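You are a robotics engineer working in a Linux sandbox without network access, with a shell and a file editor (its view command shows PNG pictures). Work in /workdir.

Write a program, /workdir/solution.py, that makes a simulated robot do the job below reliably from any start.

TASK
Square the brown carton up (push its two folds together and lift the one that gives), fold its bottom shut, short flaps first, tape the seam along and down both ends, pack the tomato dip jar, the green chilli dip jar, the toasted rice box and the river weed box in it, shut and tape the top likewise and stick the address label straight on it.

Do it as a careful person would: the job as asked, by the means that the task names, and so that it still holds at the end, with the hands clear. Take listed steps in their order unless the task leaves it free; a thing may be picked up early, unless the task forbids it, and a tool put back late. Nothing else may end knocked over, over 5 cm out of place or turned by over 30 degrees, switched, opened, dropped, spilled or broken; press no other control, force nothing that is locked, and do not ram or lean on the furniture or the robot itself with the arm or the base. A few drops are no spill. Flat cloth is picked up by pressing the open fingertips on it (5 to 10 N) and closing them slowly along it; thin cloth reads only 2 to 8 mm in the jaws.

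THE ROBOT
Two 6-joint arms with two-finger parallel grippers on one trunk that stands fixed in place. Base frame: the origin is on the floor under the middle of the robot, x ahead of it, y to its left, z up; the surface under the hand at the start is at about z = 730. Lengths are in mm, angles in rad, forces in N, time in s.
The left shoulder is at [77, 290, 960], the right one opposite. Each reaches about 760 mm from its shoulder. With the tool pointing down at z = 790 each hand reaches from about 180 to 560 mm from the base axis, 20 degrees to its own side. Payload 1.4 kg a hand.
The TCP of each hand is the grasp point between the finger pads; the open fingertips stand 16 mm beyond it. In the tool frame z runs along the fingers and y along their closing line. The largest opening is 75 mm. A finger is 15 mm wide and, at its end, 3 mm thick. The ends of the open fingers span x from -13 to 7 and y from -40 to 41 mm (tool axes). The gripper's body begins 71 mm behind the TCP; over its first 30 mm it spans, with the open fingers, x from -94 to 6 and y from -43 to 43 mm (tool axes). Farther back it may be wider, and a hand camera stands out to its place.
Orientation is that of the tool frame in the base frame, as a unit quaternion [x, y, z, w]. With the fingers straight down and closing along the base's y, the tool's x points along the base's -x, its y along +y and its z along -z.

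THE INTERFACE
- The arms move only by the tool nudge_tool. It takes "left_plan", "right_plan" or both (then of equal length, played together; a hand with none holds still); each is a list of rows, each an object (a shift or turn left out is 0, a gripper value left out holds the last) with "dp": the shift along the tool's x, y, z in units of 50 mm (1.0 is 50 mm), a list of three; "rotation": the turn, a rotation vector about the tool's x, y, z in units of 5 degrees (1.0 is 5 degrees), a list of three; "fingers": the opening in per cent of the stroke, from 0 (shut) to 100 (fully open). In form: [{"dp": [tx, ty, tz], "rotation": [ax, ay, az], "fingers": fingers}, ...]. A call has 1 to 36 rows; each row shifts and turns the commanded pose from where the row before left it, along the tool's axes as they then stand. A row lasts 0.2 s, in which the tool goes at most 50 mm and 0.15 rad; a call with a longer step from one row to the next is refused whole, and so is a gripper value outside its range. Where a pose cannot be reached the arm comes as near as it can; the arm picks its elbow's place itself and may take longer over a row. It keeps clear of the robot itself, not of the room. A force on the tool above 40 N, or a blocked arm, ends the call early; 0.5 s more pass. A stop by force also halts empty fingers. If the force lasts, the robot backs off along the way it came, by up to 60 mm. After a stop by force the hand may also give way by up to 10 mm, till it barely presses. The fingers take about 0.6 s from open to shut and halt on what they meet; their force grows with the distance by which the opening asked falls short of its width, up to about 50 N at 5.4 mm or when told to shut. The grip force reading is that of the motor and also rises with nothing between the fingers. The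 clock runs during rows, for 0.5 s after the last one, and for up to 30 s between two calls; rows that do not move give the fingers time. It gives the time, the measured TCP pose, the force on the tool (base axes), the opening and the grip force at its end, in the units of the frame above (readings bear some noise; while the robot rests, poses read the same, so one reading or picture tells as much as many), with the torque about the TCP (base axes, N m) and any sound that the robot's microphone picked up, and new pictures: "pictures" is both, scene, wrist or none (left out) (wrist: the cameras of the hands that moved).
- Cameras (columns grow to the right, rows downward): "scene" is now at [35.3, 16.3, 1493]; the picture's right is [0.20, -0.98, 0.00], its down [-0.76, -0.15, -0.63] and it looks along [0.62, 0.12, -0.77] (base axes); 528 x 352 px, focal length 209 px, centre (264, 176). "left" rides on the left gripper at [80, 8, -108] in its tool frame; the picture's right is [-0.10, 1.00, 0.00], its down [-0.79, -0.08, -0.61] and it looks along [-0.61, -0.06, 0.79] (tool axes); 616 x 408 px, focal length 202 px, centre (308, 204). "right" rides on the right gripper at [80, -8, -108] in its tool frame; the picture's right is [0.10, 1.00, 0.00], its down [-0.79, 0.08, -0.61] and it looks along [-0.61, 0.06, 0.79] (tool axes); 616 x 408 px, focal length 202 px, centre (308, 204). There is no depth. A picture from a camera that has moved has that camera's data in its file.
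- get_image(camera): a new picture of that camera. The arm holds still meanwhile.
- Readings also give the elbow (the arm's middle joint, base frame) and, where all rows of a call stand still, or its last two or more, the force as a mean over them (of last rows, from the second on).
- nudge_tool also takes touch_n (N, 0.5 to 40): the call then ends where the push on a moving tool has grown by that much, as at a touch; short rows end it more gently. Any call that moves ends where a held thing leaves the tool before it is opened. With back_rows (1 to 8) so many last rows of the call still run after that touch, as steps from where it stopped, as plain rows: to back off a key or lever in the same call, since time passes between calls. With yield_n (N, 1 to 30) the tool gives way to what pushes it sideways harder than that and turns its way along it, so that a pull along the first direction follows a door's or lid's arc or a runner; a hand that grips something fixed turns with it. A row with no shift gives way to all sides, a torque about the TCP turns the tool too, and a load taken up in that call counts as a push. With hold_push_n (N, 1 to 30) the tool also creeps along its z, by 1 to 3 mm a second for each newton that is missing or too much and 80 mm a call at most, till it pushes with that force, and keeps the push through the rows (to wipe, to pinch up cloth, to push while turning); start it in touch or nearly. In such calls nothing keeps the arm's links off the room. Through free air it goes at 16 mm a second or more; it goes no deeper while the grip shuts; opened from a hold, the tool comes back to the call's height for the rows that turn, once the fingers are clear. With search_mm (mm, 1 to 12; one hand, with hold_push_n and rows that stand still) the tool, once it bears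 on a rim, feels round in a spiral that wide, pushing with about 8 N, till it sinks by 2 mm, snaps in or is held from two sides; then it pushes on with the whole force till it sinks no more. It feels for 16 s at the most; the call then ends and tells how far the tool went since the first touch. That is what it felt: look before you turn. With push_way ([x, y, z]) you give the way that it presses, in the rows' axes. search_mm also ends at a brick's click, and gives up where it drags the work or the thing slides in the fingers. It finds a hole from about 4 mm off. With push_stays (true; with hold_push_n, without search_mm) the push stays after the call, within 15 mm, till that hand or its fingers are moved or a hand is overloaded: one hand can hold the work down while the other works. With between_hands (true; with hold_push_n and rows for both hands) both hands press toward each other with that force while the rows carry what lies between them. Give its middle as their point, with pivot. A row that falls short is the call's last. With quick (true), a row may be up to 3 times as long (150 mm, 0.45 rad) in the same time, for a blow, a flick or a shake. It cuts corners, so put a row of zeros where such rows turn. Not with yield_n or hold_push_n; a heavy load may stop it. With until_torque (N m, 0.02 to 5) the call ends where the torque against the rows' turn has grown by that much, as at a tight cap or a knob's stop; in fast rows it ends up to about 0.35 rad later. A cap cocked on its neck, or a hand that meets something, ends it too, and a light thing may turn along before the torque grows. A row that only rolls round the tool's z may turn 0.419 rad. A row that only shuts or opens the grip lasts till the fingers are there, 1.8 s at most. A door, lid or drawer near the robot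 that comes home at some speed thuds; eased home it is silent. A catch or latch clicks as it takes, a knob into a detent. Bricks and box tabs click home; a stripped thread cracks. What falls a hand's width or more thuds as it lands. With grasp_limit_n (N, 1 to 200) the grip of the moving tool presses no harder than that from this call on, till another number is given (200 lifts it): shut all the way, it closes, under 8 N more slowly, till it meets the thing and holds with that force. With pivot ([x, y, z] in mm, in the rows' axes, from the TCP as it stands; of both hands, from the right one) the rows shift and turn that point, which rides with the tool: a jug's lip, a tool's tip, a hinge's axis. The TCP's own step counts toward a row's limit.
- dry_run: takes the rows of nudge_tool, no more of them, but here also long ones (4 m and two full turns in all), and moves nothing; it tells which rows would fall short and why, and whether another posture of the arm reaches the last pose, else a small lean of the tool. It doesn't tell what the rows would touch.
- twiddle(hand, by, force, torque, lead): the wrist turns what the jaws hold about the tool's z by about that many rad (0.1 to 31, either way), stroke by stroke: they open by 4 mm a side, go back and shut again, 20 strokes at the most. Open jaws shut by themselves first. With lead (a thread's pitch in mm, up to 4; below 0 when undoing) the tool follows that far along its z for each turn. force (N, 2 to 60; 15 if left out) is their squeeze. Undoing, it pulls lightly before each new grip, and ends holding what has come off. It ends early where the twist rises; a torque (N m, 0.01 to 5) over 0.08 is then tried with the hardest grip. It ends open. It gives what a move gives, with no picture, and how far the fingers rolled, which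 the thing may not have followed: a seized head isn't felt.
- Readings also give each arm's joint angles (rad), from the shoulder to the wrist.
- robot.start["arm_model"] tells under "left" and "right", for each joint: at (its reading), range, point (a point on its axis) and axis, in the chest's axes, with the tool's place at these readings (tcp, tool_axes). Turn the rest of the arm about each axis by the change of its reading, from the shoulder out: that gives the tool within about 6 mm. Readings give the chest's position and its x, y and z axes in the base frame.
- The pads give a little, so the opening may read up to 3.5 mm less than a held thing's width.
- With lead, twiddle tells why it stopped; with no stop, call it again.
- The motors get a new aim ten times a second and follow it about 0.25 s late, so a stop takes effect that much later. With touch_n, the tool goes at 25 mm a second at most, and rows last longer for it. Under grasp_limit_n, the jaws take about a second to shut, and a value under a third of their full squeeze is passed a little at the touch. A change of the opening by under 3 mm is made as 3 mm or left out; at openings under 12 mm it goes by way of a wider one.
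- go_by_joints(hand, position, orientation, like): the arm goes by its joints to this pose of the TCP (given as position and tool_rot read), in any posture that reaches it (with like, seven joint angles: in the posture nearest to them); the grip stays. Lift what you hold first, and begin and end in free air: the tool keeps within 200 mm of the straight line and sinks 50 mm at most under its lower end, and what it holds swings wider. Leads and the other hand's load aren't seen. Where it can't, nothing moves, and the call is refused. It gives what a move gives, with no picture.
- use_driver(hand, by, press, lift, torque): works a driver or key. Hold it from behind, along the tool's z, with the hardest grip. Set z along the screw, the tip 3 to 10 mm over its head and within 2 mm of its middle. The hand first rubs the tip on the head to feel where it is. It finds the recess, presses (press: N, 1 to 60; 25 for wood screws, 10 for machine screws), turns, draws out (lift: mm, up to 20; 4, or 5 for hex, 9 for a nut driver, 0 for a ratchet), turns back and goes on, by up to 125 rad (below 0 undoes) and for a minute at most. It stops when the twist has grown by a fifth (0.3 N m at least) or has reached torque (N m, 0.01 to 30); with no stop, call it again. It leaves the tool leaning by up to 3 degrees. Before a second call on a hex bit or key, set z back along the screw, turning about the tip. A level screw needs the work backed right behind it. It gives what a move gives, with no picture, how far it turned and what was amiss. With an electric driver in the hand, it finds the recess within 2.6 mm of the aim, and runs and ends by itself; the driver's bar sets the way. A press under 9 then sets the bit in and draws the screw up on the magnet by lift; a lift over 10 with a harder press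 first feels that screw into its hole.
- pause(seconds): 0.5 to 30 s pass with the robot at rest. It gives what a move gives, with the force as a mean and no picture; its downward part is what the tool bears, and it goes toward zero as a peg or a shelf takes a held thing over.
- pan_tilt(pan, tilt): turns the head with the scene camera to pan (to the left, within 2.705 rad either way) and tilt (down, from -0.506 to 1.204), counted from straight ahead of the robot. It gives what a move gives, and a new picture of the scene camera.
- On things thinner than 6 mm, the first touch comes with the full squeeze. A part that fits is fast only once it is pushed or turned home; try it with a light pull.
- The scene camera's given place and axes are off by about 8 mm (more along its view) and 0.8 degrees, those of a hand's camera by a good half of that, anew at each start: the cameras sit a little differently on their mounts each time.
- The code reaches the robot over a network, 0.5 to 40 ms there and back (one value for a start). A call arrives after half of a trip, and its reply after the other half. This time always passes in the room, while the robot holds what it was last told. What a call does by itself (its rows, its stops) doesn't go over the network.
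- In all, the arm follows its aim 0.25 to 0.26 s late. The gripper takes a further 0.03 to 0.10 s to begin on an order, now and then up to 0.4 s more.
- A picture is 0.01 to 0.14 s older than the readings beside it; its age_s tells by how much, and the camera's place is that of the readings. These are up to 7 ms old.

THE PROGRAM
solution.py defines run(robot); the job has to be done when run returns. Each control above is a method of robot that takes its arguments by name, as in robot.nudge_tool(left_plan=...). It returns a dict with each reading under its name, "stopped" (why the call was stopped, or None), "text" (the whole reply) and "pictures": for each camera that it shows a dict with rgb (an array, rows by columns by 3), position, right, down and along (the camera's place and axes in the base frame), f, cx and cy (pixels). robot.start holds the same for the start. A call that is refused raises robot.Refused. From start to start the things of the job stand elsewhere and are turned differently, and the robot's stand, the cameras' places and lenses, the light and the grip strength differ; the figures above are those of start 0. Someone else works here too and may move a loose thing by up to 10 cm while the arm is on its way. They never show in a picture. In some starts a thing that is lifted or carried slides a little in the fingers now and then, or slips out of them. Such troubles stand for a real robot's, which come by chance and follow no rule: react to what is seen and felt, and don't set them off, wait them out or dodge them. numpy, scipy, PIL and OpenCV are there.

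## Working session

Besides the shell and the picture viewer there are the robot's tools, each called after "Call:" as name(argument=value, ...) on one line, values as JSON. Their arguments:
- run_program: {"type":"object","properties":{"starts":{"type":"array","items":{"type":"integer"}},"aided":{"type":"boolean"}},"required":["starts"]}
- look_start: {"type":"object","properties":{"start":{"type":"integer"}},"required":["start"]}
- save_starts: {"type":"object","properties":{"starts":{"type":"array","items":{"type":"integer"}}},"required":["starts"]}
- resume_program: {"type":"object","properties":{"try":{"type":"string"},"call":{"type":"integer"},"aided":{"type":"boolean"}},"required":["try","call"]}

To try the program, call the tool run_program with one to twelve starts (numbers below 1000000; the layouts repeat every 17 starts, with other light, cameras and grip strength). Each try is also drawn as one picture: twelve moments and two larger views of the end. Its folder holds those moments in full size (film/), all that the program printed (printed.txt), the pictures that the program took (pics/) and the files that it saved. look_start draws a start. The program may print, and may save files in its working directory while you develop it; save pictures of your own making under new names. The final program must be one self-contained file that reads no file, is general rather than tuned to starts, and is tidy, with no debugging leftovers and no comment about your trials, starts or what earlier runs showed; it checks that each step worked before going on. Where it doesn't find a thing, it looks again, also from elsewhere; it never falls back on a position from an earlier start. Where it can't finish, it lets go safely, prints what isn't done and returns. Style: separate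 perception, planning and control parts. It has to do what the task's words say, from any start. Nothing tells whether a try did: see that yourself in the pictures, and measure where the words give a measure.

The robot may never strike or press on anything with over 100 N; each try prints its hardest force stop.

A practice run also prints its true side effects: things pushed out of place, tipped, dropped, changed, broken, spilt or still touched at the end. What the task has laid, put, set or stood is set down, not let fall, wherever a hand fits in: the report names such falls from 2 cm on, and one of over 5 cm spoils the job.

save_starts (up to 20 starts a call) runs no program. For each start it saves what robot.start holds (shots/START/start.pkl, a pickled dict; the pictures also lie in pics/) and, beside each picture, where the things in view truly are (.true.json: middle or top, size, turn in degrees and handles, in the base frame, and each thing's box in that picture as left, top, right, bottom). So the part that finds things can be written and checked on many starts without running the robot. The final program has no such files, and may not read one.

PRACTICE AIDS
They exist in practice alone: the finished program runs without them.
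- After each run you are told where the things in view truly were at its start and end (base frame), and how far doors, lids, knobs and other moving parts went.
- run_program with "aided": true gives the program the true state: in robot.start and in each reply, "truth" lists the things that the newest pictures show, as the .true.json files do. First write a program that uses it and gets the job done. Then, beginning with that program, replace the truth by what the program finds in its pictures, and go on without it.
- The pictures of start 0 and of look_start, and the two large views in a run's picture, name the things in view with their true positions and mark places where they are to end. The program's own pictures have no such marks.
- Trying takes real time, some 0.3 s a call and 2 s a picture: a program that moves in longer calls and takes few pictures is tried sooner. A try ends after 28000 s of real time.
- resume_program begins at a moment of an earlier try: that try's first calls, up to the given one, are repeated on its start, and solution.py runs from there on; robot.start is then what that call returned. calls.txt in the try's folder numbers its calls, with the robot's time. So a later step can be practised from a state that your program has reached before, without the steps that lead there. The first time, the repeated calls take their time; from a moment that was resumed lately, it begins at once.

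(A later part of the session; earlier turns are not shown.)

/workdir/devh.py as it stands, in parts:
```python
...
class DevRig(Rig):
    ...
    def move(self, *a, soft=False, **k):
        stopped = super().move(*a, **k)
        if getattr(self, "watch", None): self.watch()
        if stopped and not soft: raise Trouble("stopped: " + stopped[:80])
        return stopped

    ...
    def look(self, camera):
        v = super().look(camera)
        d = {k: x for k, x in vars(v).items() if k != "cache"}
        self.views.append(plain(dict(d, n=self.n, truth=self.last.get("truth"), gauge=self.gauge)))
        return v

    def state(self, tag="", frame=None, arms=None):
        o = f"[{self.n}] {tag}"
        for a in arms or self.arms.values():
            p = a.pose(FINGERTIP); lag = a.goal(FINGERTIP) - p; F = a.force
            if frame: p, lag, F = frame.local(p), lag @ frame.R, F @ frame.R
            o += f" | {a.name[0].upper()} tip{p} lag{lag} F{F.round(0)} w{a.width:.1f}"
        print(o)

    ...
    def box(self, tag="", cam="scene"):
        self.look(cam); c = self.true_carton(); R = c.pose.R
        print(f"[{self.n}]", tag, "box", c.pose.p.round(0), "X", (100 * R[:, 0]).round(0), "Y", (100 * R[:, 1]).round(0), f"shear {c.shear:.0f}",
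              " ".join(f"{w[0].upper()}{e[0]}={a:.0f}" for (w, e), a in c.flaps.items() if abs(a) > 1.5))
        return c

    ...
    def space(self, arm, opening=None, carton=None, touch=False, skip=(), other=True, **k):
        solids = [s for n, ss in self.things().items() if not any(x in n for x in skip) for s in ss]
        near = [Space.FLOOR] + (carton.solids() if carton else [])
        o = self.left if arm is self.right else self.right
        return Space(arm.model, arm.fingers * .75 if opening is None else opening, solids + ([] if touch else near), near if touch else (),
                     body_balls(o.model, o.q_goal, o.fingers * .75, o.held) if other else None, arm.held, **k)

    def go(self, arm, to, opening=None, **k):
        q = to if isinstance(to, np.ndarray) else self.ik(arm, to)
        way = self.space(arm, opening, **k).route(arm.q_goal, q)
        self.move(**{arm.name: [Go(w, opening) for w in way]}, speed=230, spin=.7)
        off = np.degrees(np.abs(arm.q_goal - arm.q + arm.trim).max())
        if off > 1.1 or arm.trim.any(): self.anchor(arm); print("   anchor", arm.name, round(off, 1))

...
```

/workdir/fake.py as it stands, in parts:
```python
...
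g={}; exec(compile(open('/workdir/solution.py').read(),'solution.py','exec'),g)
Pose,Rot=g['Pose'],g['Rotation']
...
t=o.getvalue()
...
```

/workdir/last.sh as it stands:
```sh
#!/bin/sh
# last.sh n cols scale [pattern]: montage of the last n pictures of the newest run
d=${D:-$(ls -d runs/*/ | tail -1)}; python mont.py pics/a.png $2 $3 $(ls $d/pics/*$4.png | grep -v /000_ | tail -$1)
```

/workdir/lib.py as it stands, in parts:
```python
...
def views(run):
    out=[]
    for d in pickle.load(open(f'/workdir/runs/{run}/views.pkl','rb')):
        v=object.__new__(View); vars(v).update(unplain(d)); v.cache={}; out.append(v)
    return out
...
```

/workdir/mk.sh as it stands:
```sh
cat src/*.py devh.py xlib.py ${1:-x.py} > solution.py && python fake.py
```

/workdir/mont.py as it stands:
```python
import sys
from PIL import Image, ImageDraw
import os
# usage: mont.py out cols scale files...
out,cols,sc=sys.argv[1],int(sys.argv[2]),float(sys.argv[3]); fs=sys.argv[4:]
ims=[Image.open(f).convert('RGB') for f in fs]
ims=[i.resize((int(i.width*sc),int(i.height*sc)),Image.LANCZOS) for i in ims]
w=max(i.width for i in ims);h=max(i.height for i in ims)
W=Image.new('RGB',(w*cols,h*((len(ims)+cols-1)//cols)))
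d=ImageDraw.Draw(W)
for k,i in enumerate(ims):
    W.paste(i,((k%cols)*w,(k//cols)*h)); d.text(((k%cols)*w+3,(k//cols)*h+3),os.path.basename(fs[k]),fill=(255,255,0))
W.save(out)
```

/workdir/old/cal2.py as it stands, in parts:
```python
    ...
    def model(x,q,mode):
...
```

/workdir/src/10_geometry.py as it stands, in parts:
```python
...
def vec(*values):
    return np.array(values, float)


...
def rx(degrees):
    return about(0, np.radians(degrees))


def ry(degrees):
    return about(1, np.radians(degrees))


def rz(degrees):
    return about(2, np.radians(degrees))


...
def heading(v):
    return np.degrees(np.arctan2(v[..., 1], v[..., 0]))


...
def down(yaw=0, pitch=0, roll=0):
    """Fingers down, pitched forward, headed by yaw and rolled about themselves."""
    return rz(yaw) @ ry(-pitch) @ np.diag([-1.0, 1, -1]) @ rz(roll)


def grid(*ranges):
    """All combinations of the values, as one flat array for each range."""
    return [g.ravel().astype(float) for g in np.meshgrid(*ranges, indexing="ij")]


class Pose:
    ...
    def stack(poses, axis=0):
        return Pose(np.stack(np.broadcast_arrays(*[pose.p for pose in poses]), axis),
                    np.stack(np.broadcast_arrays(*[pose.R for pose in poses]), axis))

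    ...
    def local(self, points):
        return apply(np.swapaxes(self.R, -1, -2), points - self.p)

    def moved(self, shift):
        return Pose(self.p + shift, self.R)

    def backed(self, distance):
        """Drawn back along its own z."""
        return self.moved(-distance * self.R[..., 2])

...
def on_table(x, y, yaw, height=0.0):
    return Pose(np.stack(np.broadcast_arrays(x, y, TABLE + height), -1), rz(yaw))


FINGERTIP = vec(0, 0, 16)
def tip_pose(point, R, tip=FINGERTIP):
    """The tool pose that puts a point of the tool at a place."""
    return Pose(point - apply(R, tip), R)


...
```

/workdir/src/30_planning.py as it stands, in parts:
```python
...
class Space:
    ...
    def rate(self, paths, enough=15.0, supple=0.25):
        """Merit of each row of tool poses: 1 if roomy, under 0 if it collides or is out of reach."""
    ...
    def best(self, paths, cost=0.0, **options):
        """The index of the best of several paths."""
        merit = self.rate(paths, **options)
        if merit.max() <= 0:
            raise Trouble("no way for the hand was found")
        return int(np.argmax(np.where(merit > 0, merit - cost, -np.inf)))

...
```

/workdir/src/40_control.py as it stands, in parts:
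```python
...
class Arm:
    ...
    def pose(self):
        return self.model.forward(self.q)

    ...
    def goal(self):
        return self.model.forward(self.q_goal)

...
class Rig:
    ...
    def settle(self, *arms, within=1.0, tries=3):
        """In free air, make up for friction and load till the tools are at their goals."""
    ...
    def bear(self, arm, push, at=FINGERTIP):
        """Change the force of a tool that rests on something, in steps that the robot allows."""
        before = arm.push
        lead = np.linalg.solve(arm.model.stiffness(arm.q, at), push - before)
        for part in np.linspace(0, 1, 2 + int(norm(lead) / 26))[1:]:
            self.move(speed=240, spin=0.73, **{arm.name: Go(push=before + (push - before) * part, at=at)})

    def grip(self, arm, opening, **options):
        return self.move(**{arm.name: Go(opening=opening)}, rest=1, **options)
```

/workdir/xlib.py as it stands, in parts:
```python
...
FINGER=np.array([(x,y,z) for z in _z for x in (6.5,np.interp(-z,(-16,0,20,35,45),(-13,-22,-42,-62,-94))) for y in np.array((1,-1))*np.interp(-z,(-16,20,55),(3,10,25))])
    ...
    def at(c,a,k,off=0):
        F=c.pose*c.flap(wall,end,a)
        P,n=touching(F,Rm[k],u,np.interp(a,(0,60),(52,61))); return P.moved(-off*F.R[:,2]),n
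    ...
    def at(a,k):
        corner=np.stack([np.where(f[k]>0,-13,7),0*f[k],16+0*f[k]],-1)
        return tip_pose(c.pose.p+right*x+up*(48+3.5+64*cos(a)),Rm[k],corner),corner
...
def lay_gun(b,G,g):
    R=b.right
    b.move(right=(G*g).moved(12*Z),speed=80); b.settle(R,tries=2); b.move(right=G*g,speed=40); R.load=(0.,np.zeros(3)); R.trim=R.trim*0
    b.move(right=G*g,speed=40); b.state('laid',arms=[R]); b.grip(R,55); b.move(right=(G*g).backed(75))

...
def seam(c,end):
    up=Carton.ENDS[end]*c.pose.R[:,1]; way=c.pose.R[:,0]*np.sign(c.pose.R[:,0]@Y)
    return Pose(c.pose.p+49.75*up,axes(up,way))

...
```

View /workdir/pics/a.png

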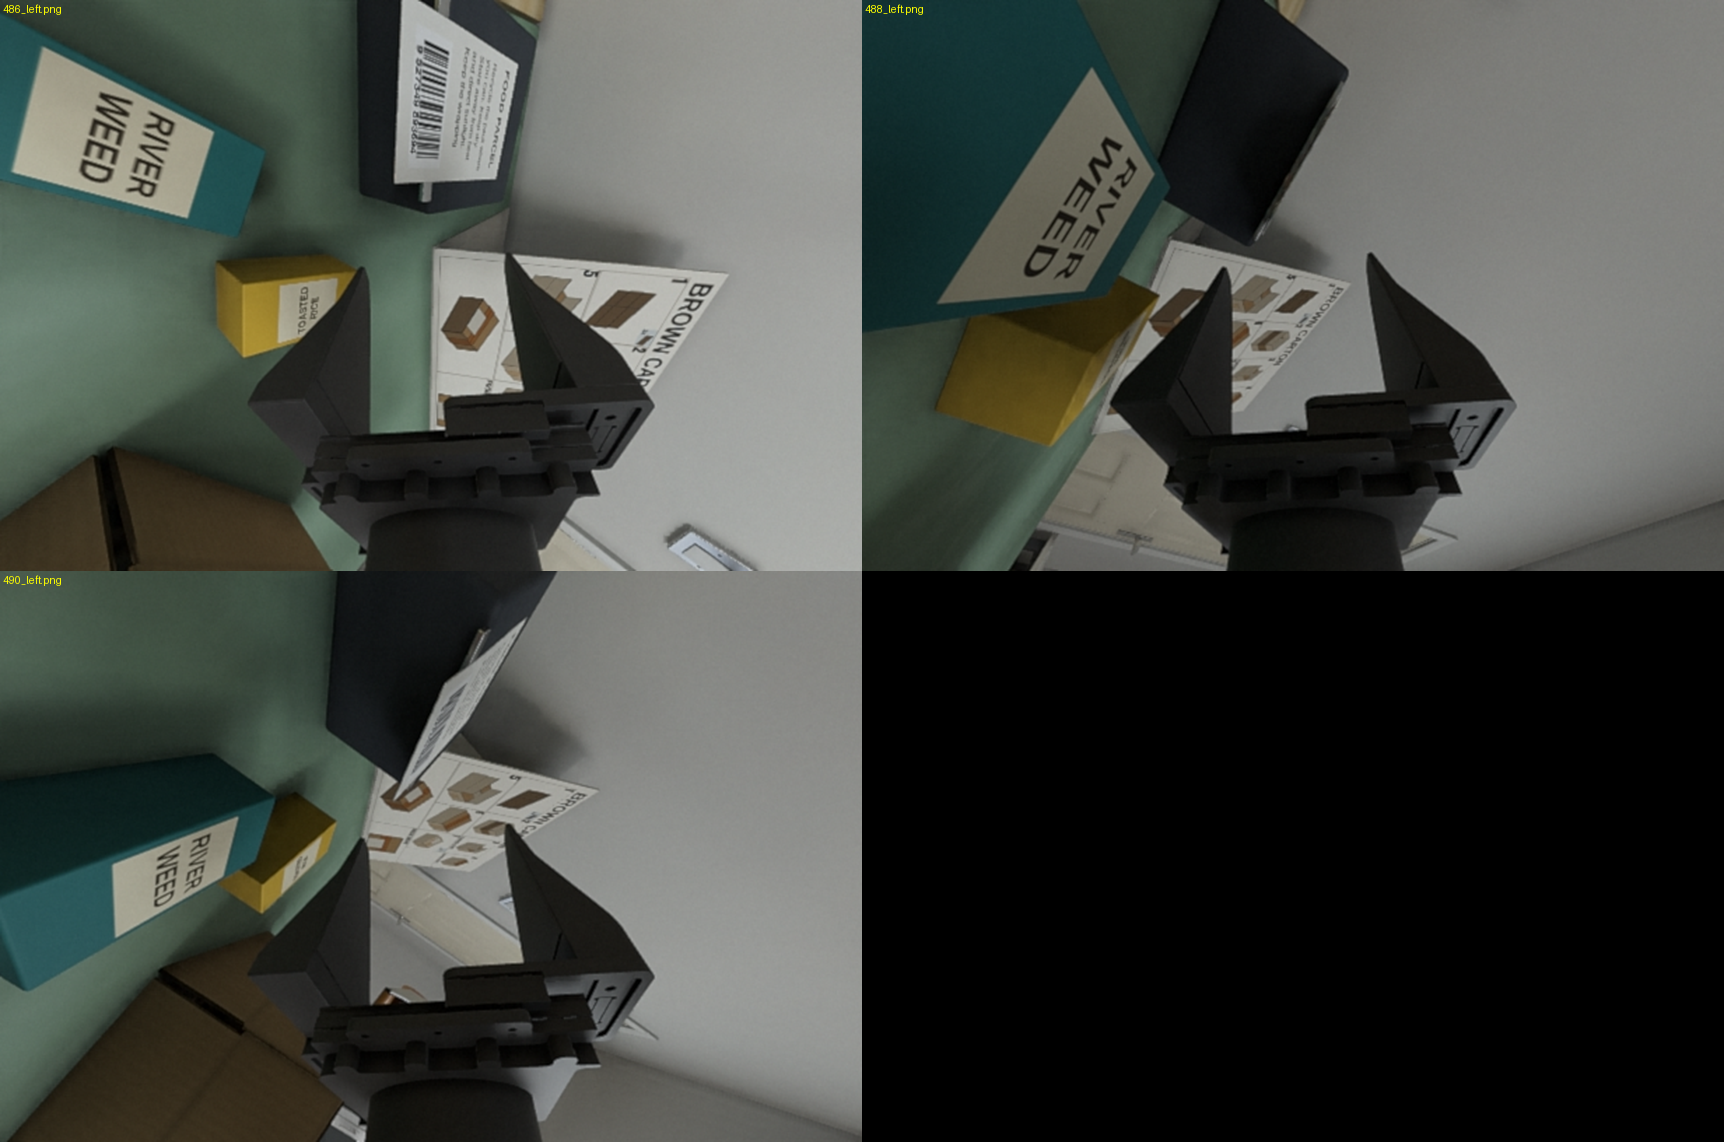

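```bash
cd /workdir && cat > x.py <<'E'
RESUME=('057_start5',416)
def main(b):
    L,R=b.left,b.right
    c=b.box(); t=b.T['address label']; P=b.gauge*Pose(t['centre'],rz(t['yaw']+90))
    def lab(tag,cam='scene'):
        b.look(cam); t=b.seen.get('address label'); print(f'[{b.n}]',tag,t and {k:v for k,v in t.items() if k not in('name','box')},'tip',b.gauge.local(L.pose(FINGERTIP)),'w',L.width)
    p,r=grid((65,70,75,80,85),(-90,90)); g=tip_pose(vec(-57+16,0,0),down(0,p,r),vec(-3,0,16)); G=P*g
    sp=b.space(L,30,carton=c,skip=('gun','label'))
    m=sp.rate(Pose.stack([G,G.backed(50),G.moved(-100*P.R[:,0]+60*Z)],1)); print(m.round(2)); i=int(np.argmax(m+p/200)); g=g[i]; G=G[i]; print(p[i],r[i])
    b.go(L,G.backed(50),30,carton=c,skip=('gun',)); b.settle(L); lab('before','left'); b.move(left=G,speed=50); b.settle(L,tries=1); lab('around','left'); b.grip(L,0); lab('shut','left')
    b.move(left=G.moved(-25*P.R[:,0]+10*Z),speed=40); lab('pulled','left'); b.state(arms=[L])
    b.move(left=G.moved(-60*P.R[:,0]+60*Z),speed=60); lab('up','left'); lab('up')
    S=seam(c,'bottom'); Q=Pose(S((0,25,0)),S.R@rz(180)); print(Q.p)
    for tilt in (0,10,20,30):
        H=Q*Pose((57,0,0),ry(tilt))*Pose((-57,0,0))*g; print(tilt,b.space(L,0,carton=c,touch=True,skip=('gun',)).rate(Pose.stack([H,H.moved(40*Z)])[None]))
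    H=Q*Pose((57,0,0),ry(10))*Pose((-57,0,0))*g
    b.go(L,H.moved(60*Z),carton=c,skip=('gun',)); b.settle(L); lab('over','left'); lab('over')
E
./mk.sh; python fake.py 5 v | cut -c1-150 | tail -22
```

```text
ok
calls 432
[417]  box [ 458. -141.  852.] X [ 28. -96.   0.] Y [   3.    1. -100.] shear 89 Fb=90 Ft=-27 Rb=90 Bb=90 Bt=2 Lb=90
[ 1.   1.   1.   1.   1.   1.   1.   0.7  0.4 -0.8]
80.0 -90.0
   anchor left 0.0
[420] before None tip [646.1 140.  813.7] w 30.0
[422] around None tip [694.9 134.  805. ] w 30.0
[424] shut None tip [694.9 134.  805. ] w 0.0
[426] pulled None tip [670.1 137.1 815. ] w 0.0
[426]  | L tip[664.  135.6 815. ] lag[ 0. -0.  0.] F[ 1. -1. -0.] w0.0
[428] up None tip [635.4 141.3 865. ] w 0.0
[429] up None tip [635.4 141.3 865. ] w 0.0
[ 433.1 -148.1  900.8]
0 [-0.4]
10 [1.]
20 [1.]
30 [1.]
[431] over None tip [ 423.8 -108.5  977.7] w 0.0
[432] over None tip [ 423.8 -108.5  977.7] w 0.0
calls 432

ok
calls 432
```

Call:
resume_program(try="057_start5", call=416, aided=true)

```text
start 5: the program ran to its end; ended at 490 s after 22 calls; force stops 0; side effects: ct label is still touched; ct gun is still touched; picture: runs/059_start5/film.png
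truly, at the start (base frame, mm): brown carton middle [442.0, -131.0, 732.0], turned -83.0 degrees; tomato dip jar middle [474.0, 133.0, 763.0], turned -75.0 degrees; brown carton inside top [400.0, -136.0, 808.0], turned -83.0 degrees; green chilli dip jar middle [381.0, 132.0, 763.0], turned -157.0 degrees; toasted rice box middle [627.0, 25.0, 750.0], turned 73.0 degrees; river weed box middle [582.0, 121.0, 747.0], turned -123.0 degrees; address label middle [736.0, 132.0, 805.0], turned -97.0 degrees; brown carton left bottom flap middle [356.0, -112.0, 738.0], turned to 0.0 degrees (shut 90.0, open 0.0); brown carton front bottom flap middle [356.0, -142.0, 732.0], turned to 0.0 degrees (shut 90.0, open 0.0); brown carton left wall middle [438.0, -101.0, 738.0], turned to 2.0 degrees (shut 90.0, open 0.0); brown carton back bottom flap middle [376.0, -291.0, 741.0], turned to 0.0 degrees (shut 90.0, open 0.0); black die middle [516.0, 440.0, 742.0], turned -90.0 degrees; brass die middle [516.0, 360.0, 742.0], turned -90.0 degrees; brown carton back wall middle [461.0, -280.0, 741.0], turned to 178.0 degrees (shut 90.0, open 0.0); brown carton left top flap middle [520.0, -91.0, 738.0], turned to 0.0 degrees (shut 90.0, open 0.0); brown carton front top flap middle [528.0, -120.0, 732.0], turned to 0.0 degrees (shut 90.0, open 0.0)
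truly, at the end (base frame, mm): brown carton middle [382.0, -172.0, 850.0], turned -75.0 degrees; tomato dip jar middle [474.0, 133.0, 763.0], turned -75.0 degrees; brown carton inside top [455.0, -152.0, 894.0], turned -75.0 degrees; green chilli dip jar middle [381.0, 132.0, 763.0], turned -157.0 degrees; toasted rice box middle [627.0, 25.0, 750.0], turned 73.0 degrees; river weed box middle [582.0, 121.0, 747.0], turned -123.0 degrees; address label middle [454.0, -144.0, 954.0], turned -162.0 degrees; brown carton left bottom flap middle [437.0, -87.0, 896.0], turned to 89.7 degrees (shut 90.0, open 0.0); red tape gun middle [595.0, -512.0, 1100.0], turned 93.0 degrees; brown carton front bottom flap middle [417.0, -163.0, 899.0], turned to 89.7 degrees (shut 90.0, open 0.0); brown carton back bottom flap middle [492.0, -144.0, 901.0], turned to 89.6 degrees (shut 90.0, open 0.0); brown carton left wall middle [428.0, -50.0, 852.0], turned to 89.2 degrees (shut 90.0, open 0.0); brown carton back wall middle [531.0, -134.0, 854.0], turned to 90.8 degrees (shut 90.0, open 0.0); brown carton left top flap middle [430.0, -49.0, 770.0], turned to -0.1 degrees (shut 90.0, open 0.0); brown carton front top flap middle [367.0, -176.0, 767.0], turned to -27.0 degrees (shut 90.0, open 0.0); light switch rocker middle [984.0, -500.0, 1193.0], turned to 7.0 degrees (shut -7.0, open 7.0)
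truly, parts that move: brown carton left bottom flap turns from 90 (shut) to 0 (open) degrees: 0 at the start, 0 to 89.7 on the way, 89.7 at the end; brown carton front bottom flap turns from 90 (shut) to 0 (open) degrees: 0 at the start, 0 to 89.7 on the way, 89.7 at the end; brown carton left wall turns from 90 (shut) to 0 (open) degrees: 2 at the start, 2 to 89.2 on the way, 89.2 at the end; brown carton back bottom flap turns from 90 (shut) to 0 (open) degrees: 0 at the start, 0 to 89.7 on the way, 89.6 at the end; brown carton back wall turns from 90 (shut) to 0 (open) degrees: 178 at the start, 90.8 to 178 on the way, 90.8 at the end; brown carton left top flap turns from 90 (shut) to 0 (open) degrees: 0 at the start, -0.1 to 0 on the way, -0.1 at the end; brown carton front top flap turns from 90 (shut) to 0 (open) degrees: 0 at the start, -27 to 0 on the way, -27 at the end; light switch rocker turns from -7 (shut) to 7 (open) degrees: 7 at the start, 7 to 7 on the way, 7 at the end
[417]  box [ 462. -149.  852.] X [ 27. -96.  -0.] Y [   3.    1. -100.] shear 89 Fb=90 Ft=-27 Rb=90 Bb=90 Lb=90
[ 1.   1.   1.   1.   1.   1.   1.   0.7  0.4 -0.8]
80.0 -90.0
   anchor left 0.4
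[423] before {'centre': [736.0, 132.0, 805.0], 'size': [76.0, 114.0, 0.0], 'yaw': -97.0, 'tilt': 0, 'foot_top_z': [804.0, 806.0]} tip [646.2 140.6 813.1] w 30.2
[426] around {'centre': [736.0, 132.0, 805.0], 'size': [76.0, 114.0, 0.0], 'yaw': -97.0, 'tilt': 0, 'foot_top_z': [804.0, 806.0]} tip [695.  133.3 804.5] w 30.2
[428] shut {'centre': [736.0, 132.0, 808.0], 'size': [76.0, 114.0, 0.0], 'yaw': -97.0, 'tilt': 0, 'foot_top_z': [805.0, 812.0]} tip [695.  133.3 804.2] w 0.0
[430] pulled {'centre': [711.0, 137.0, 811.0], 'size': [76.0, 114.0, 0.0], 'yaw': -97.0, 'tilt': 6, 'foot_top_z': [805.0, 816.0]} tip [670.2 138.2 810. ] w 0.0
[430]  | L tip[664.  136.7 810. ] lag[-0.  -1.1  5. ] F[ 1. -0. -2.] w0.0
[432] up {'centre': [672.0, 145.0, 844.0], 'size': [76.0, 114.0, 0.0], 'yaw': -97.0, 'tilt': 25, 'foot_top_z': [823.0, 865.0]} tip [634.7 143.4 858.8] w 0.0
[433] up {'centre': [672.0, 145.0, 843.0], 'size': [76.0, 114.0, 0.0], 'yaw': -97.0, 'tilt': 26, 'foot_top_z': [822.0, 865.0]} tip [634.7 143.4 858.8] w 0.0
[ 437.2 -156.2  900.9]
0 [-0.4]
10 [1.]
20 [1.]
30 [1.]
   anchor left 1.0
[437] over {'centre': [454.0, -144.0, 954.0], 'size': [76.0, 114.0, 0.0], 'yaw': -162.0, 'tilt': 35, 'foot_top_z': [924.0, 985.0]} tip [ 428.7 -116.3  977.2] w 0.2
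[438] over {'centre': [454.0, -144.0, 954.0], 'size': [76.0, 114.0, 0.0], 'yaw': -162.0, 'tilt': 35, 'foot_top_z': [924.0, 985.0]} tip [ 428.7 -116.3  977.2] w 0.2
calls 438
```

```bash
cd /workdir && ./last.sh 8 3 0.9
```

```text
(no output)
```

View /workdir/pics/a.png

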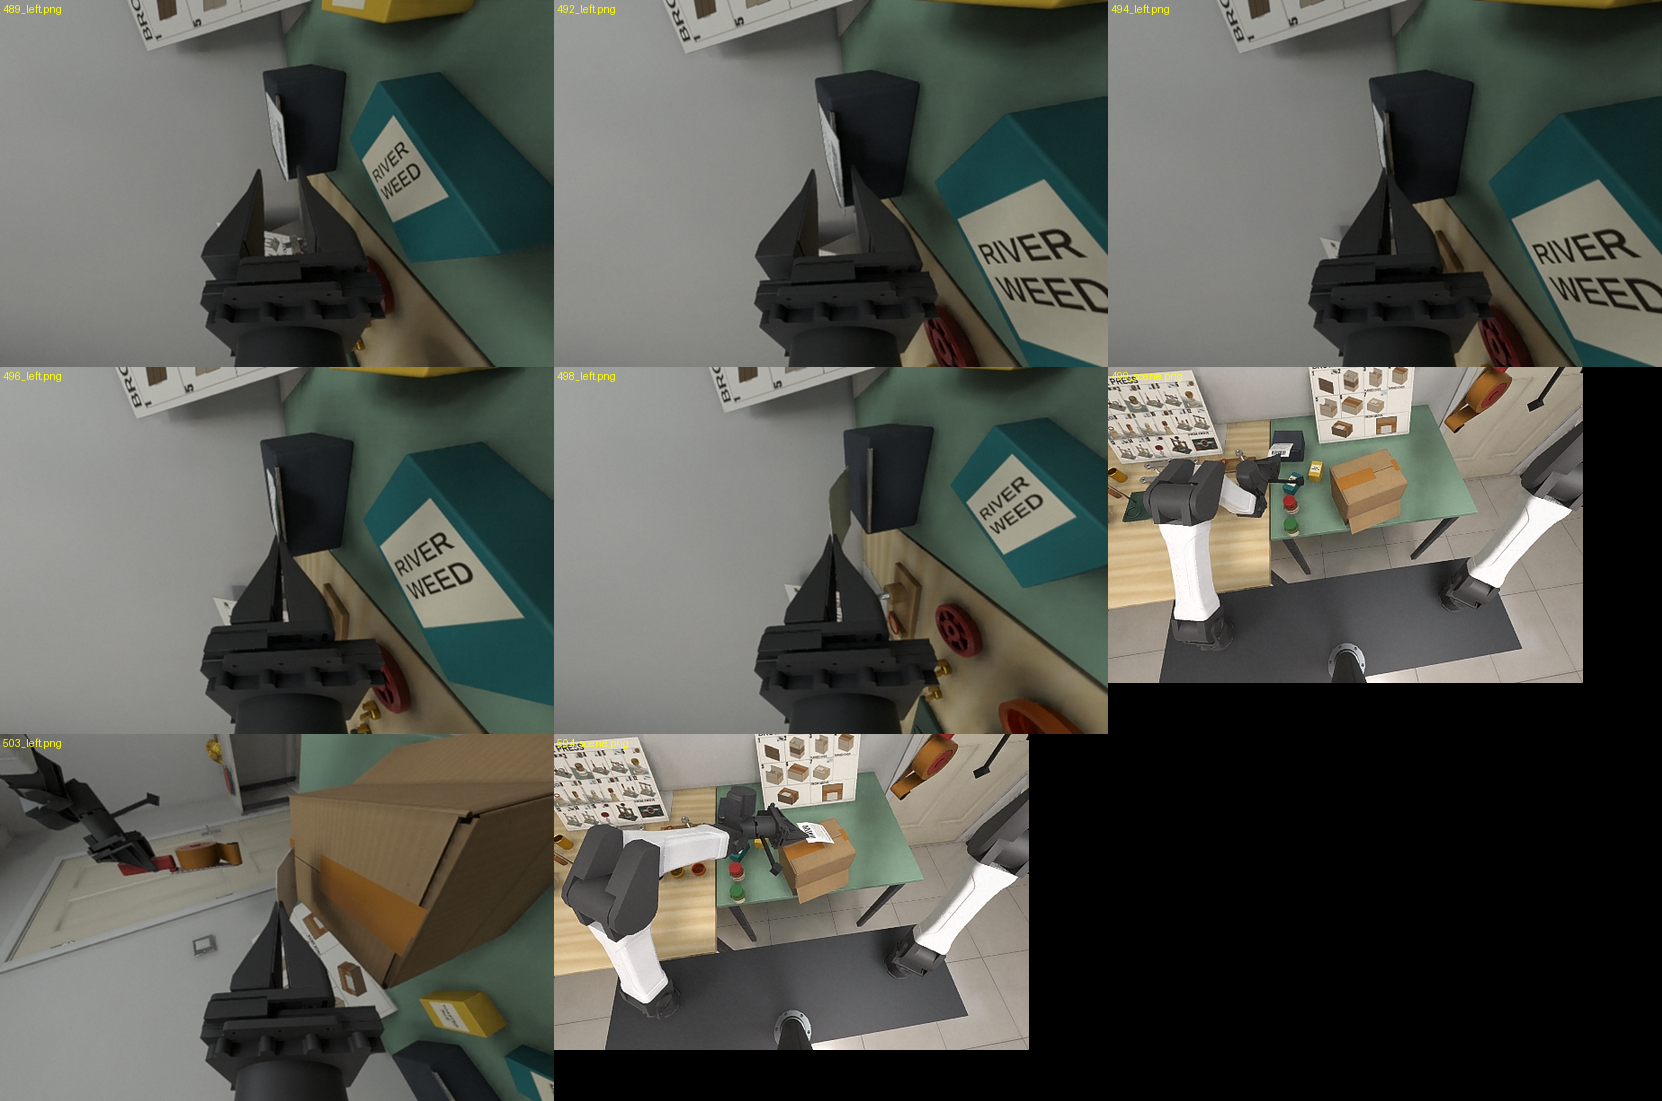

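```bash
cd /workdir && python -c "
from lib import *
for v in views('059_start5'): print(v.n,v.name,[t['centre'] for t in v.truth if t['name'].endswith('inside') or t['name'].endswith('left wall')])
"; cat > x.py <<'E'
RESUME=('059_start5',438)
def main(b):
    L,R=b.left,b.right
    c=b.box()
    def lab(tag,cam='scene'):
        b.look(cam); t=b.seen.get('address label'); print(f'[{b.n}]',tag,t and {k:v for k,v in t.items() if k not in('name','box','size')},'tip',b.gauge.local(L.pose(FINGERTIP)),'w',L.width)
    H=L.goal.moved(-60*Z); S=seam(c,'bottom'); along=-S.R[:,0]
    b.move(left=H.moved(35*Z),speed=60); lab('35')
    b.move(left=H.moved(15*Z+0*along),speed=40); lab('15')
    b.move(left=H.moved(-5*Z+4*along),speed=40); lab('-5'); lab('-5','left')
    b.move(left=H.moved(-14*Z+5*along),speed=40); lab('-14'); 
    b.move(left=H.moved(-14*Z-10*along),speed=40); lab('pull 15'); b.box()
    b.move(left=H.moved(-5*Z+5*along),speed=40)
    b.grip(L,12); lab('open'); lab('open','left')
    b.move(left=H.moved(-5*Z-35*along),speed=30); lab('away'); lab('away','left')
    b.move(left=H.moved(40*Z-65*along),speed=60); lab('away'); lab('away','left'); b.box()
E
./mk.sh
```

```text
ok
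calls 462Traceback (most recent call last):
  File "<string>", line 3, in <module>
    for v in views('059_start5'): print(v.n,v.name,[t['centre'] for t in v.truth if t['name'].endswith('inside') or t['name'].endswith('left wall')])
                                                    ~^^^^^^^^^^
KeyError: 'centre'
```

Call:
resume_program(try="059_start5", call=438, aided=true)

```text
start 5: the program ran to its end; ended at 501 s after 24 calls; force stops 0; side effects: ct label is still touched; ct gun is still touched; picture: runs/060_start5/film.png
truly, at the start (base frame, mm): brown carton middle [442.0, -131.0, 732.0], turned -83.0 degrees; tomato dip jar middle [474.0, 133.0, 763.0], turned -75.0 degrees; brown carton inside top [400.0, -136.0, 808.0], turned -83.0 degrees; green chilli dip jar middle [381.0, 132.0, 763.0], turned -157.0 degrees; toasted rice box middle [627.0, 25.0, 750.0], turned 73.0 degrees; river weed box middle [582.0, 121.0, 747.0], turned -123.0 degrees; address label middle [736.0, 132.0, 805.0], turned -97.0 degrees; brown carton left bottom flap middle [356.0, -112.0, 738.0], turned to 0.0 degrees (shut 90.0, open 0.0); brown carton front bottom flap middle [356.0, -142.0, 732.0], turned to 0.0 degrees (shut 90.0, open 0.0); brown carton left wall middle [438.0, -101.0, 738.0], turned to 2.0 degrees (shut 90.0, open 0.0); brown carton back bottom flap middle [376.0, -291.0, 741.0], turned to 0.0 degrees (shut 90.0, open 0.0); black die middle [516.0, 440.0, 742.0], turned -90.0 degrees; brass die middle [516.0, 360.0, 742.0], turned -90.0 degrees; brown carton back wall middle [461.0, -280.0, 741.0], turned to 178.0 degrees (shut 90.0, open 0.0); brown carton left top flap middle [520.0, -91.0, 738.0], turned to 0.0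 degrees (shut 90.0, open 0.0); brown carton front top flap middle [528.0, -120.0, 732.0], turned to 0.0 degrees (shut 90.0, open 0.0)
truly, at the end (base frame, mm): brown carton middle [355.0, -82.0, 850.0], turned -76.0 degrees; tomato dip jar middle [474.0, 133.0, 763.0], turned -75.0 degrees; brown carton inside top [428.0, -64.0, 894.0], turned -76.0 degrees; green chilli dip jar middle [381.0, 132.0, 763.0], turned -157.0 degrees; river weed box middle [582.0, 121.0, 747.0], turned -123.0 degrees; address label middle [435.0, -81.0, 935.0], turned -164.0 degrees; brown carton front bottom flap middle [390.0, -73.0, 899.0], turned to 89.6 degrees (shut 90.0, open 0.0); brown carton left bottom flap middle [411.0, 2.0, 896.0], turned to 89.7 degrees (shut 90.0, open 0.0); brown carton back bottom flap middle [466.0, -57.0, 902.0], turned to 89.6 degrees (shut 90.0, open 0.0); red tape gun middle [595.0, -512.0, 1100.0], turned 93.0 degrees; brown carton right bottom flap middle [445.0, -131.0, 897.0], turned to 89.7 degrees (shut 90.0, open 0.0); brown carton left wall middle [404.0, 39.0, 852.0], turned to 89.2 degrees (shut 90.0, open 0.0); brown carton back wall middle [504.0, -47.0, 854.0], turned to 90.8 degrees (shut 90.0, open 0.0); brown carton left top flap middle [407.0, 39.0, 769.0], turned to 0.5 degrees (shut 90.0, open 0.0); brown carton front top flap middle [341.0, -86.0, 767.0], turned to -26.9 degrees (shut 90.0, open 0.0); light switch rocker middle [984.0, -500.0, 1193.0], turned to 7.0 degrees (shut -7.0, open 7.0)
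truly, parts that move: brown carton left bottom flap turns from 90 (shut) to 0 (open) degrees: 0 at the start, 0 to 89.7 on the way, 89.7 at the end; brown carton front bottom flap turns from 90 (shut) to 0 (open) degrees: 0 at the start, 0 to 89.7 on the way, 89.6 at the end; brown carton left wall turns from 90 (shut) to 0 (open) degrees: 2 at the start, 2 to 89.2 on the way, 89.2 at the end; brown carton back bottom flap turns from 90 (shut) to 0 (open) degrees: 0 at the start, 0 to 89.7 on the way, 89.6 at the end; brown carton back wall turns from 90 (shut) to 0 (open) degrees: 178 at the start, 90.8 to 178 on the way, 90.8 at the end; brown carton left top flap turns from 90 (shut) to 0 (open) degrees: 0 at the start, -0.1 to 0.5 on the way, 0.5 at the end; brown carton front top flap turns from 90 (shut) to 0 (open) degrees: 0 at the start, -27 to 0 on the way, -26.9 at the end; light switch rocker turns from -7 (shut) to 7 (open) degrees: 7 at the start, 7 to 7 on the way, 7 at the end
[439]  box [ 451. -154.  852.] X [ 27. -96.   0.] Y [   3.    1. -100.] shear 89 Fb=90 Ft=-27 Rb=90 Bb=90 Lb=90
[441] 35 {'centre': [454.0, -144.0, 936.0], 'yaw': -162.0, 'tilt': 37, 'foot_top_z': [904.0, 968.0]} tip [ 429.2 -116.1  959.1] w 0.2
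[443] 15 {'centre': [456.0, -149.0, 925.0], 'yaw': -162.0, 'tilt': 25, 'foot_top_z': [901.0, 949.0]} tip [ 429.  -118.   939.7] w 0.2
[445] -5 {'centre': [458.0, -155.0, 914.0], 'yaw': -162.0, 'tilt': 12, 'foot_top_z': [901.0, 927.0]} tip [ 430.6 -120.8  919.1] w 0.2
[446] -5 {'centre': [458.0, -155.0, 914.0], 'yaw': -162.0, 'tilt': 13, 'foot_top_z': [901.0, 927.0]} tip [ 430.6 -120.8  919.1] w 0.2
[448] -14 {'centre': [459.0, -156.0, 910.0], 'yaw': -162.0, 'tilt': 3, 'foot_top_z': [901.0, 919.0]} tip [ 431.3 -121.4  910.5] w 0.2
[450] pull 15 {'centre': [452.0, -147.0, 909.0], 'yaw': -162.0, 'tilt': 2, 'foot_top_z': [901.0, 917.0]} tip [ 426.4 -110.2  909.6] w 0.2
[451]  box [ 445. -147.  852.] X [ 26. -96.  -0.] Y [   2.    1. -100.] shear 89 Fb=90 Ft=-27 Rb=90 Bb=90 Lb=90
[454] open {'centre': [457.0, -154.0, 911.0], 'yaw': -163.0, 'tilt': 9, 'foot_top_z': [901.0, 921.0]} tip [ 429.9 -120.9  918.1] w 12.2
[455] open {'centre': [457.0, -154.0, 911.0], 'yaw': -163.0, 'tilt': 9, 'foot_top_z': [901.0, 921.0]} tip [ 429.9 -120.9  918.1] w 12.2
[457] away {'centre': [445.0, -120.0, 908.0], 'yaw': -163.0, 'tilt': 8, 'foot_top_z': [901.0, 915.0]} tip [419.5 -84.7 912.6] w 12.2
[458] away {'centre': [445.0, -120.0, 908.0], 'yaw': -163.0, 'tilt': 8, 'foot_top_z': [901.0, 915.0]} tip [419.5 -84.7 912.6] w 12.2
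[460] away {'centre': [435.0, -81.0, 935.0], 'yaw': -164.0, 'tilt': 54, 'foot_top_z': [901.0, 968.0]} tip [412.8 -55.9 958.5] w 12.2
[461] away {'centre': [435.0, -81.0, 935.0], 'yaw': -164.0, 'tilt': 54, 'foot_top_z': [901.0, 968.0]} tip [412.8 -55.9 958.5] w 12.2
[462]  box [424. -66. 852.] X [ 25. -97.   0.] Y [   3.    0. -100.] shear 89 Fb=90 Ft=-27 Rb=90 Bb=90 Lb=90
calls 462
```

```bash
cd /workdir && ./last.sh 12 4 0.8; python -c "
from lib import *
for v in views('059_start5'): print(v.n,v.name,[t['centre'] for t in v.truth if t['name'].endswith('left wall')])
"
```

```text
417 scene [[439.0, -45.0, 852.0]]
423 left [[439.0, -45.0, 852.0]]
426 left [[439.0, -45.0, 852.0]]
428 left [[439.0, -45.0, 852.0]]
430 left [[439.0, -45.0, 852.0]]
432 left [[439.0, -45.0, 852.0]]
433 scene [[439.0, -45.0, 852.0]]
437 left [[428.0, -50.0, 852.0]]
438 scene [[428.0, -50.0, 852.0]]
```

View /workdir/pics/a.png

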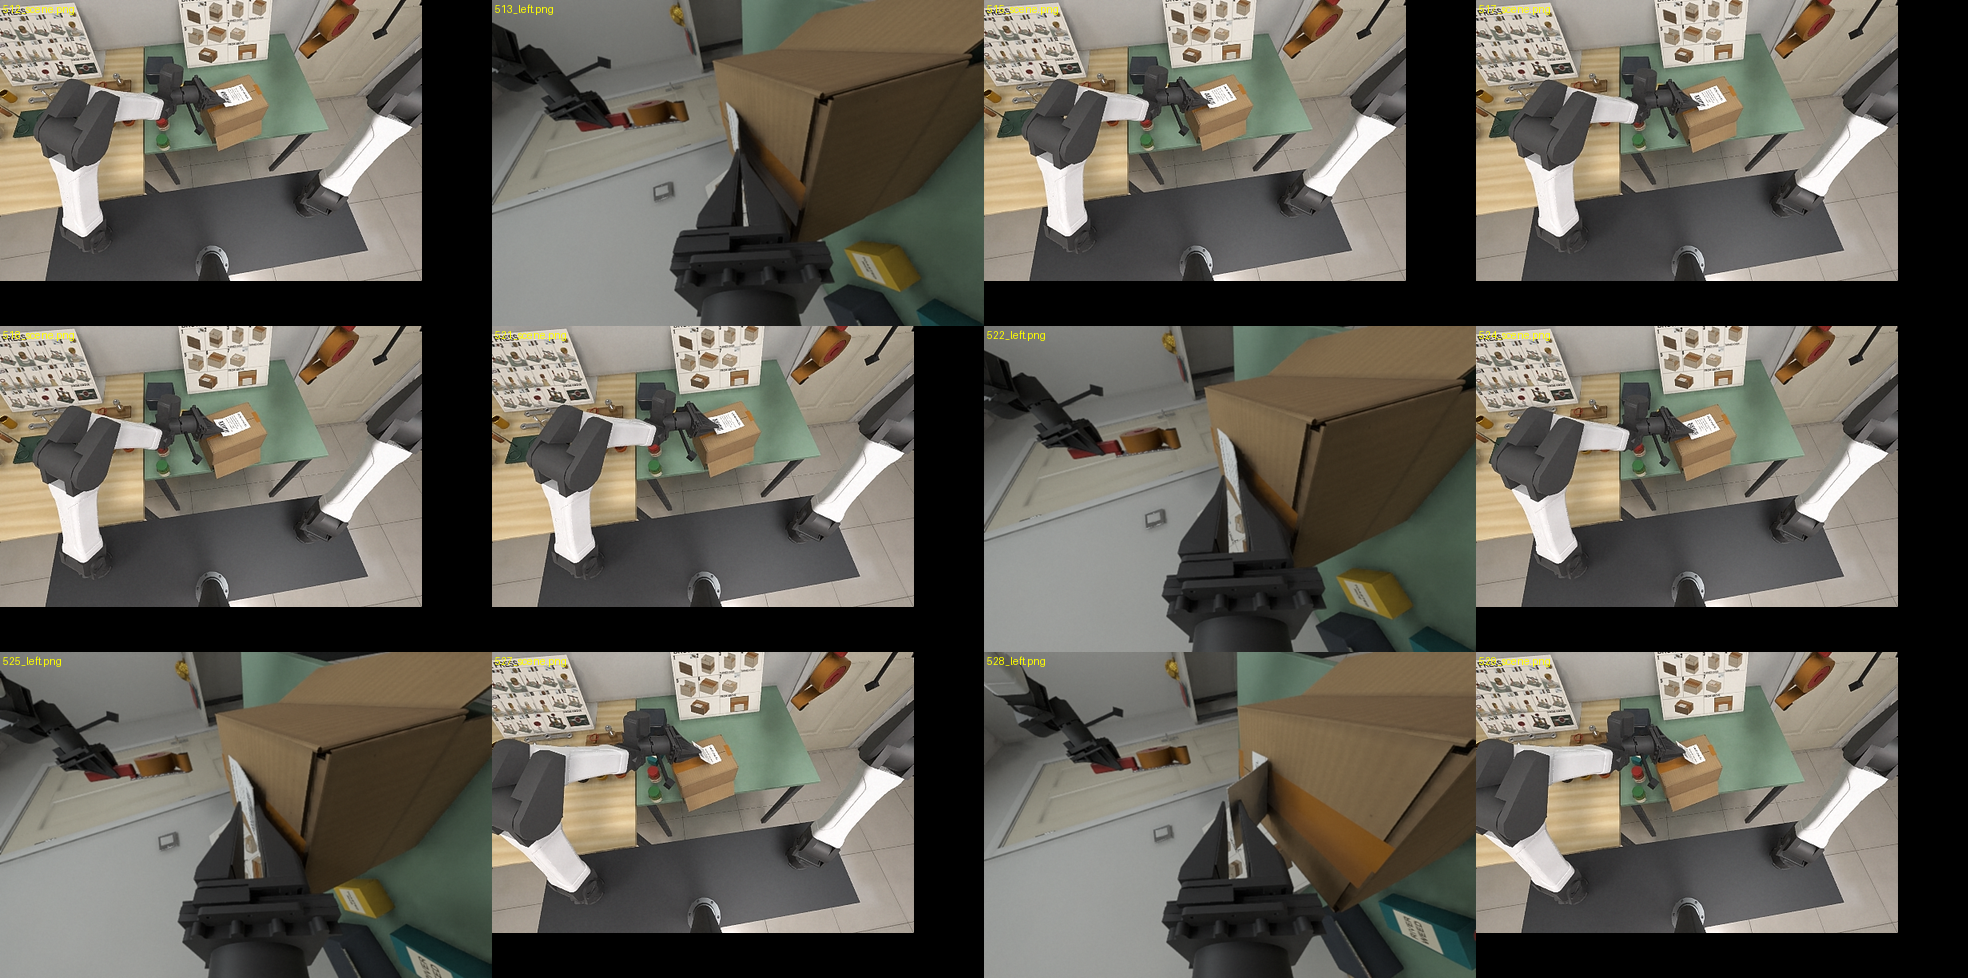

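```bash
cd /workdir && cat > x.py <<'E'
RESUME=('060_start5',455)
def main(b):
    L,R=b.left,b.right
    c=b.box(); g=b.mem['g']
    def lab(tag,cam='scene'):
        b.look(cam); t=b.seen.get('address label'); print(f'[{b.n}]',tag,t and {k:v for k,v in t.items() if k not in('name','box','size')},'tip',b.gauge.local(L.pose(FINGERTIP)),'lag',L.lag,L.force)
    G=on_table(580,-440,48); b.go(R,(G*g).moved(60*Z),carton=c,skip=('gun',)); lay_gun(b,G,g); R.held=None; b.look('scene')
    S=seam(c,'bottom'); along=-S.R[:,0]
    t=b.T['address label']; at=b.gauge(t['centre']); at[2]=S.p[2]+1
    p,s,r=grid(range(0,41,10),range(-40,41,10),range(-90,91,30)); Rm=down(heading(at-R.model.chain.base),p)@rx(s)@rz(r)
    tip=FINGER[np.argmin((Rm@FINGER[:4].T)[:,2],-1)]; P=tip_pose(at+15*along,Rm,tip)
    i=b.space(R,0,carton=c,touch=True,free_balls=14,skip=('label',)).best(Pose.stack([P,P.moved(40*Z),P.moved(-50*along)],1)[:,:2],1+Rm[:,2,2]); P=P[i]; tip=tip[i]; print(p[i],s[i],r[i])
    b.go(R,P.moved(40*Z),0,carton=c,skip=('label',)); b.settle(R); b.move(right=P,speed=40); b.bear(R,-6*Z,tip); lab('pressed'); lab('pressed','right')
    H=L.goal
    for d in (10,20,35,50):
        b.move(left=H.moved(-d*along),speed=30); lab(d)
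    lab('','left'); b.move(left=H.moved(-70*along+50*Z),speed=60); lab('away'); lab('away','left'); lab('away','right'); b.box()
E
./mk.sh
```

```text
ok
calls 486
```

Call:
resume_program(try="060_start5", call=455, aided=true)

```text
start 5: the program ran to its end; ended at 526 s after 32 calls; force stops 0; side effects: ct label is still touched; picture: runs/061_start5/film.png
truly, at the start (base frame, mm): brown carton middle [442.0, -131.0, 732.0], turned -83.0 degrees; tomato dip jar middle [474.0, 133.0, 763.0], turned -75.0 degrees; brown carton inside top [400.0, -136.0, 808.0], turned -83.0 degrees; green chilli dip jar middle [381.0, 132.0, 763.0], turned -157.0 degrees; toasted rice box middle [627.0, 25.0, 750.0], turned 73.0 degrees; river weed box middle [582.0, 121.0, 747.0], turned -123.0 degrees; address label middle [736.0, 132.0, 805.0], turned -97.0 degrees; brown carton left bottom flap middle [356.0, -112.0, 738.0], turned to 0.0 degrees (shut 90.0, open 0.0); brown carton front bottom flap middle [356.0, -142.0, 732.0], turned to 0.0 degrees (shut 90.0, open 0.0); brown carton left wall middle [438.0, -101.0, 738.0], turned to 2.0 degrees (shut 90.0, open 0.0); brown carton back bottom flap middle [376.0, -291.0, 741.0], turned to 0.0 degrees (shut 90.0, open 0.0); black die middle [516.0, 440.0, 742.0], turned -90.0 degrees; brass die middle [516.0, 360.0, 742.0], turned -90.0 degrees; brown carton back wall middle [461.0, -280.0, 741.0], turned to 178.0 degrees (shut 90.0, open 0.0); brown carton left top flap middle [520.0, -91.0, 738.0], turned to 0.0 degrees (shut 90.0, open 0.0); brown carton front top flap middle [528.0, -120.0, 732.0], turned to 0.0 degrees (shut 90.0, open 0.0)
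truly, at the end (base frame, mm): brown carton middle [380.0, -172.0, 850.0], turned -75.0 degrees; tomato dip jar middle [474.0, 133.0, 763.0], turned -75.0 degrees; brown carton inside top [453.0, -152.0, 894.0], turned -75.0 degrees; green chilli dip jar middle [381.0, 132.0, 763.0], turned -157.0 degrees; toasted rice box middle [627.0, 25.0, 750.0], turned 73.0 degrees; river weed box middle [582.0, 121.0, 747.0], turned -123.0 degrees; address label middle [457.0, -153.0, 904.0], turned -162.0 degrees; brown carton back bottom flap middle [491.0, -144.0, 901.0], turned to 89.5 degrees (shut 90.0, open 0.0); brown carton front bottom flap middle [416.0, -162.0, 899.0], turned to 89.4 degrees (shut 90.0, open 0.0); brown carton right bottom flap middle [471.0, -219.0, 896.0], turned to 89.7 degrees (shut 90.0, open 0.0); brown carton left bottom flap middle [435.0, -87.0, 896.0], turned to 89.7 degrees (shut 90.0, open 0.0); brown carton back wall middle [529.0, -134.0, 854.0], turned to 90.8 degrees (shut 90.0, open 0.0); brown carton right wall middle [482.0, -256.0, 852.0], turned to 89.2 degrees (shut 90.0, open 0.0); brown carton left wall middle [427.0, -50.0, 852.0], turned to 89.2 degrees (shut 90.0, open 0.0); brown carton front top flap middle [365.0, -176.0, 767.0], turned to -26.9 degrees (shut 90.0, open 0.0); brown carton left top flap middle [429.0, -49.0, 770.0], turned to 0.5 degrees (shut 90.0, open 0.0)
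truly, parts that move: brown carton left bottom flap turns from 90 (shut) to 0 (open) degrees: 0 at the start, 0 to 89.7 on the way, 89.7 at the end; brown carton front bottom flap turns from 90 (shut) to 0 (open) degrees: 0 at the start, 0 to 89.7 on the way, 89.4 at the end; brown carton left wall turns from 90 (shut) to 0 (open) degrees: 2 at the start, 2 to 89.2 on the way, 89.2 at the end; brown carton back bottom flap turns from 90 (shut) to 0 (open) degrees: 0 at the start, 0 to 89.6 on the way, 89.5 at the end; brown carton back wall turns from 90 (shut) to 0 (open) degrees: 178 at the start, 90.8 to 178 on the way, 90.8 at the end; brown carton left top flap turns from 90 (shut) to 0 (open) degrees: 0 at the start, -0.1 to 0.5 on the way, 0.5 at the end; brown carton front top flap turns from 90 (shut) to 0 (open) degrees: 0 at the start, -27 to 0 on the way, -26.9 at the end; light switch rocker turns from -7 (shut) to 7 (open) degrees: 7 at the start, 7 to 7 on the way, 7 at the end
[456]  box [ 449. -154.  852.] X [ 26. -96.  -0.] Y [   2.    1. -100.] shear 89 Fb=90 Ft=-27 Rb=90 Bb=90 Lb=90
[462] laid | R tip[ 547.3 -503.   741.3] lag[-1.3  1.2 -0.5] F[ 2. -2. -1.] w21.8
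10.0 0.0 -30.0
[472] pressed {'centre': [457.0, -155.0, 911.0], 'yaw': -162.0, 'tilt': 4, 'foot_top_z': [901.0, 921.0]} tip [ 429.8 -121.6  918.1] lag [-0.3  0.2 -5.2] [-0.7 -0.1  0.4]
[473] pressed {'centre': [457.0, -155.0, 911.0], 'yaw': -162.0, 'tilt': 4, 'foot_top_z': [901.0, 921.0]} tip [ 429.8 -121.6  918.1] lag [-0.3  0.2 -5.2] [-0.7 -0.1  0.4]
[475] 10 {'centre': [457.0, -154.0, 907.0], 'yaw': -162.0, 'tilt': 4, 'foot_top_z': [901.0, 913.0]} tip [ 427.4 -115.2  912.8] lag [-0.6  3.5 -0. ] [ 2.2 -1.2 -1. ]
[477] 20 {'centre': [457.0, -153.0, 904.0], 'yaw': -162.0, 'tilt': 4, 'foot_top_z': [901.0, 907.0]} tip [ 425.  -104.3  911.6] lag [-0.7  2.3  1.2] [ 0.9 -1.7 -0.3]
[479] 35 {'centre': [457.0, -153.0, 904.0], 'yaw': -162.0, 'tilt': 4, 'foot_top_z': [901.0, 907.0]} tip [421.  -90.1 912.6] lag [-0.6  2.6  0.1] [ 1.  -1.2  0.2]
[481] 50 {'centre': [457.0, -153.0, 904.0], 'yaw': -162.0, 'tilt': 4, 'foot_top_z': [901.0, 907.0]} tip [417.5 -75.6 912.6] lag [-1.   2.6  0.2] [ 0.6 -0.4  0.8]
[482]  {'centre': [457.0, -153.0, 904.0], 'yaw': -162.0, 'tilt': 4, 'foot_top_z': [901.0, 907.0]} tip [417.5 -75.6 912.6] lag [-1.   2.6  0.2] [ 0.6 -0.4  0.8]
[484] away {'centre': [457.0, -153.0, 904.0], 'yaw': -162.0, 'tilt': 4, 'foot_top_z': [901.0, 907.0]} tip [411.5 -55.3 964.1] lag [-0.2  1.5 -1.2] [-0.1  0.1 -2. ]
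[485] away {'centre': [457.0, -153.0, 904.0], 'yaw': -162.0, 'tilt': 4, 'foot_top_z': [901.0, 907.0]} tip [411.5 -55.3 964.1] lag [-0.2  1.5 -1.2] [-0.1  0.1 -2. ]
[486] away {'centre': [457.0, -153.0, 904.0], 'yaw': -162.0, 'tilt': 4, 'foot_top_z': [901.0, 907.0]} tip [411.5 -55.3 964.1] lag [-0.2  1.5 -1.2] [-0.1  0.1 -2. ]
[487]  box [ 449. -154.  852.] X [ 26. -96.  -0.] Y [   2.    1. -100.] shear 89 Fb=89 Ft=-27 Rb=90 Bb=90 Lb=90
calls 487
```

```bash
cd /workdir && python mont.py pics/a.png 3 1 $(ls runs/061*/pics/*left.png runs/061*/pics/*right.png | grep -v 000_) $(ls runs/061*/pics/*scene.png | tail -1)
```

```text
(no output)
```

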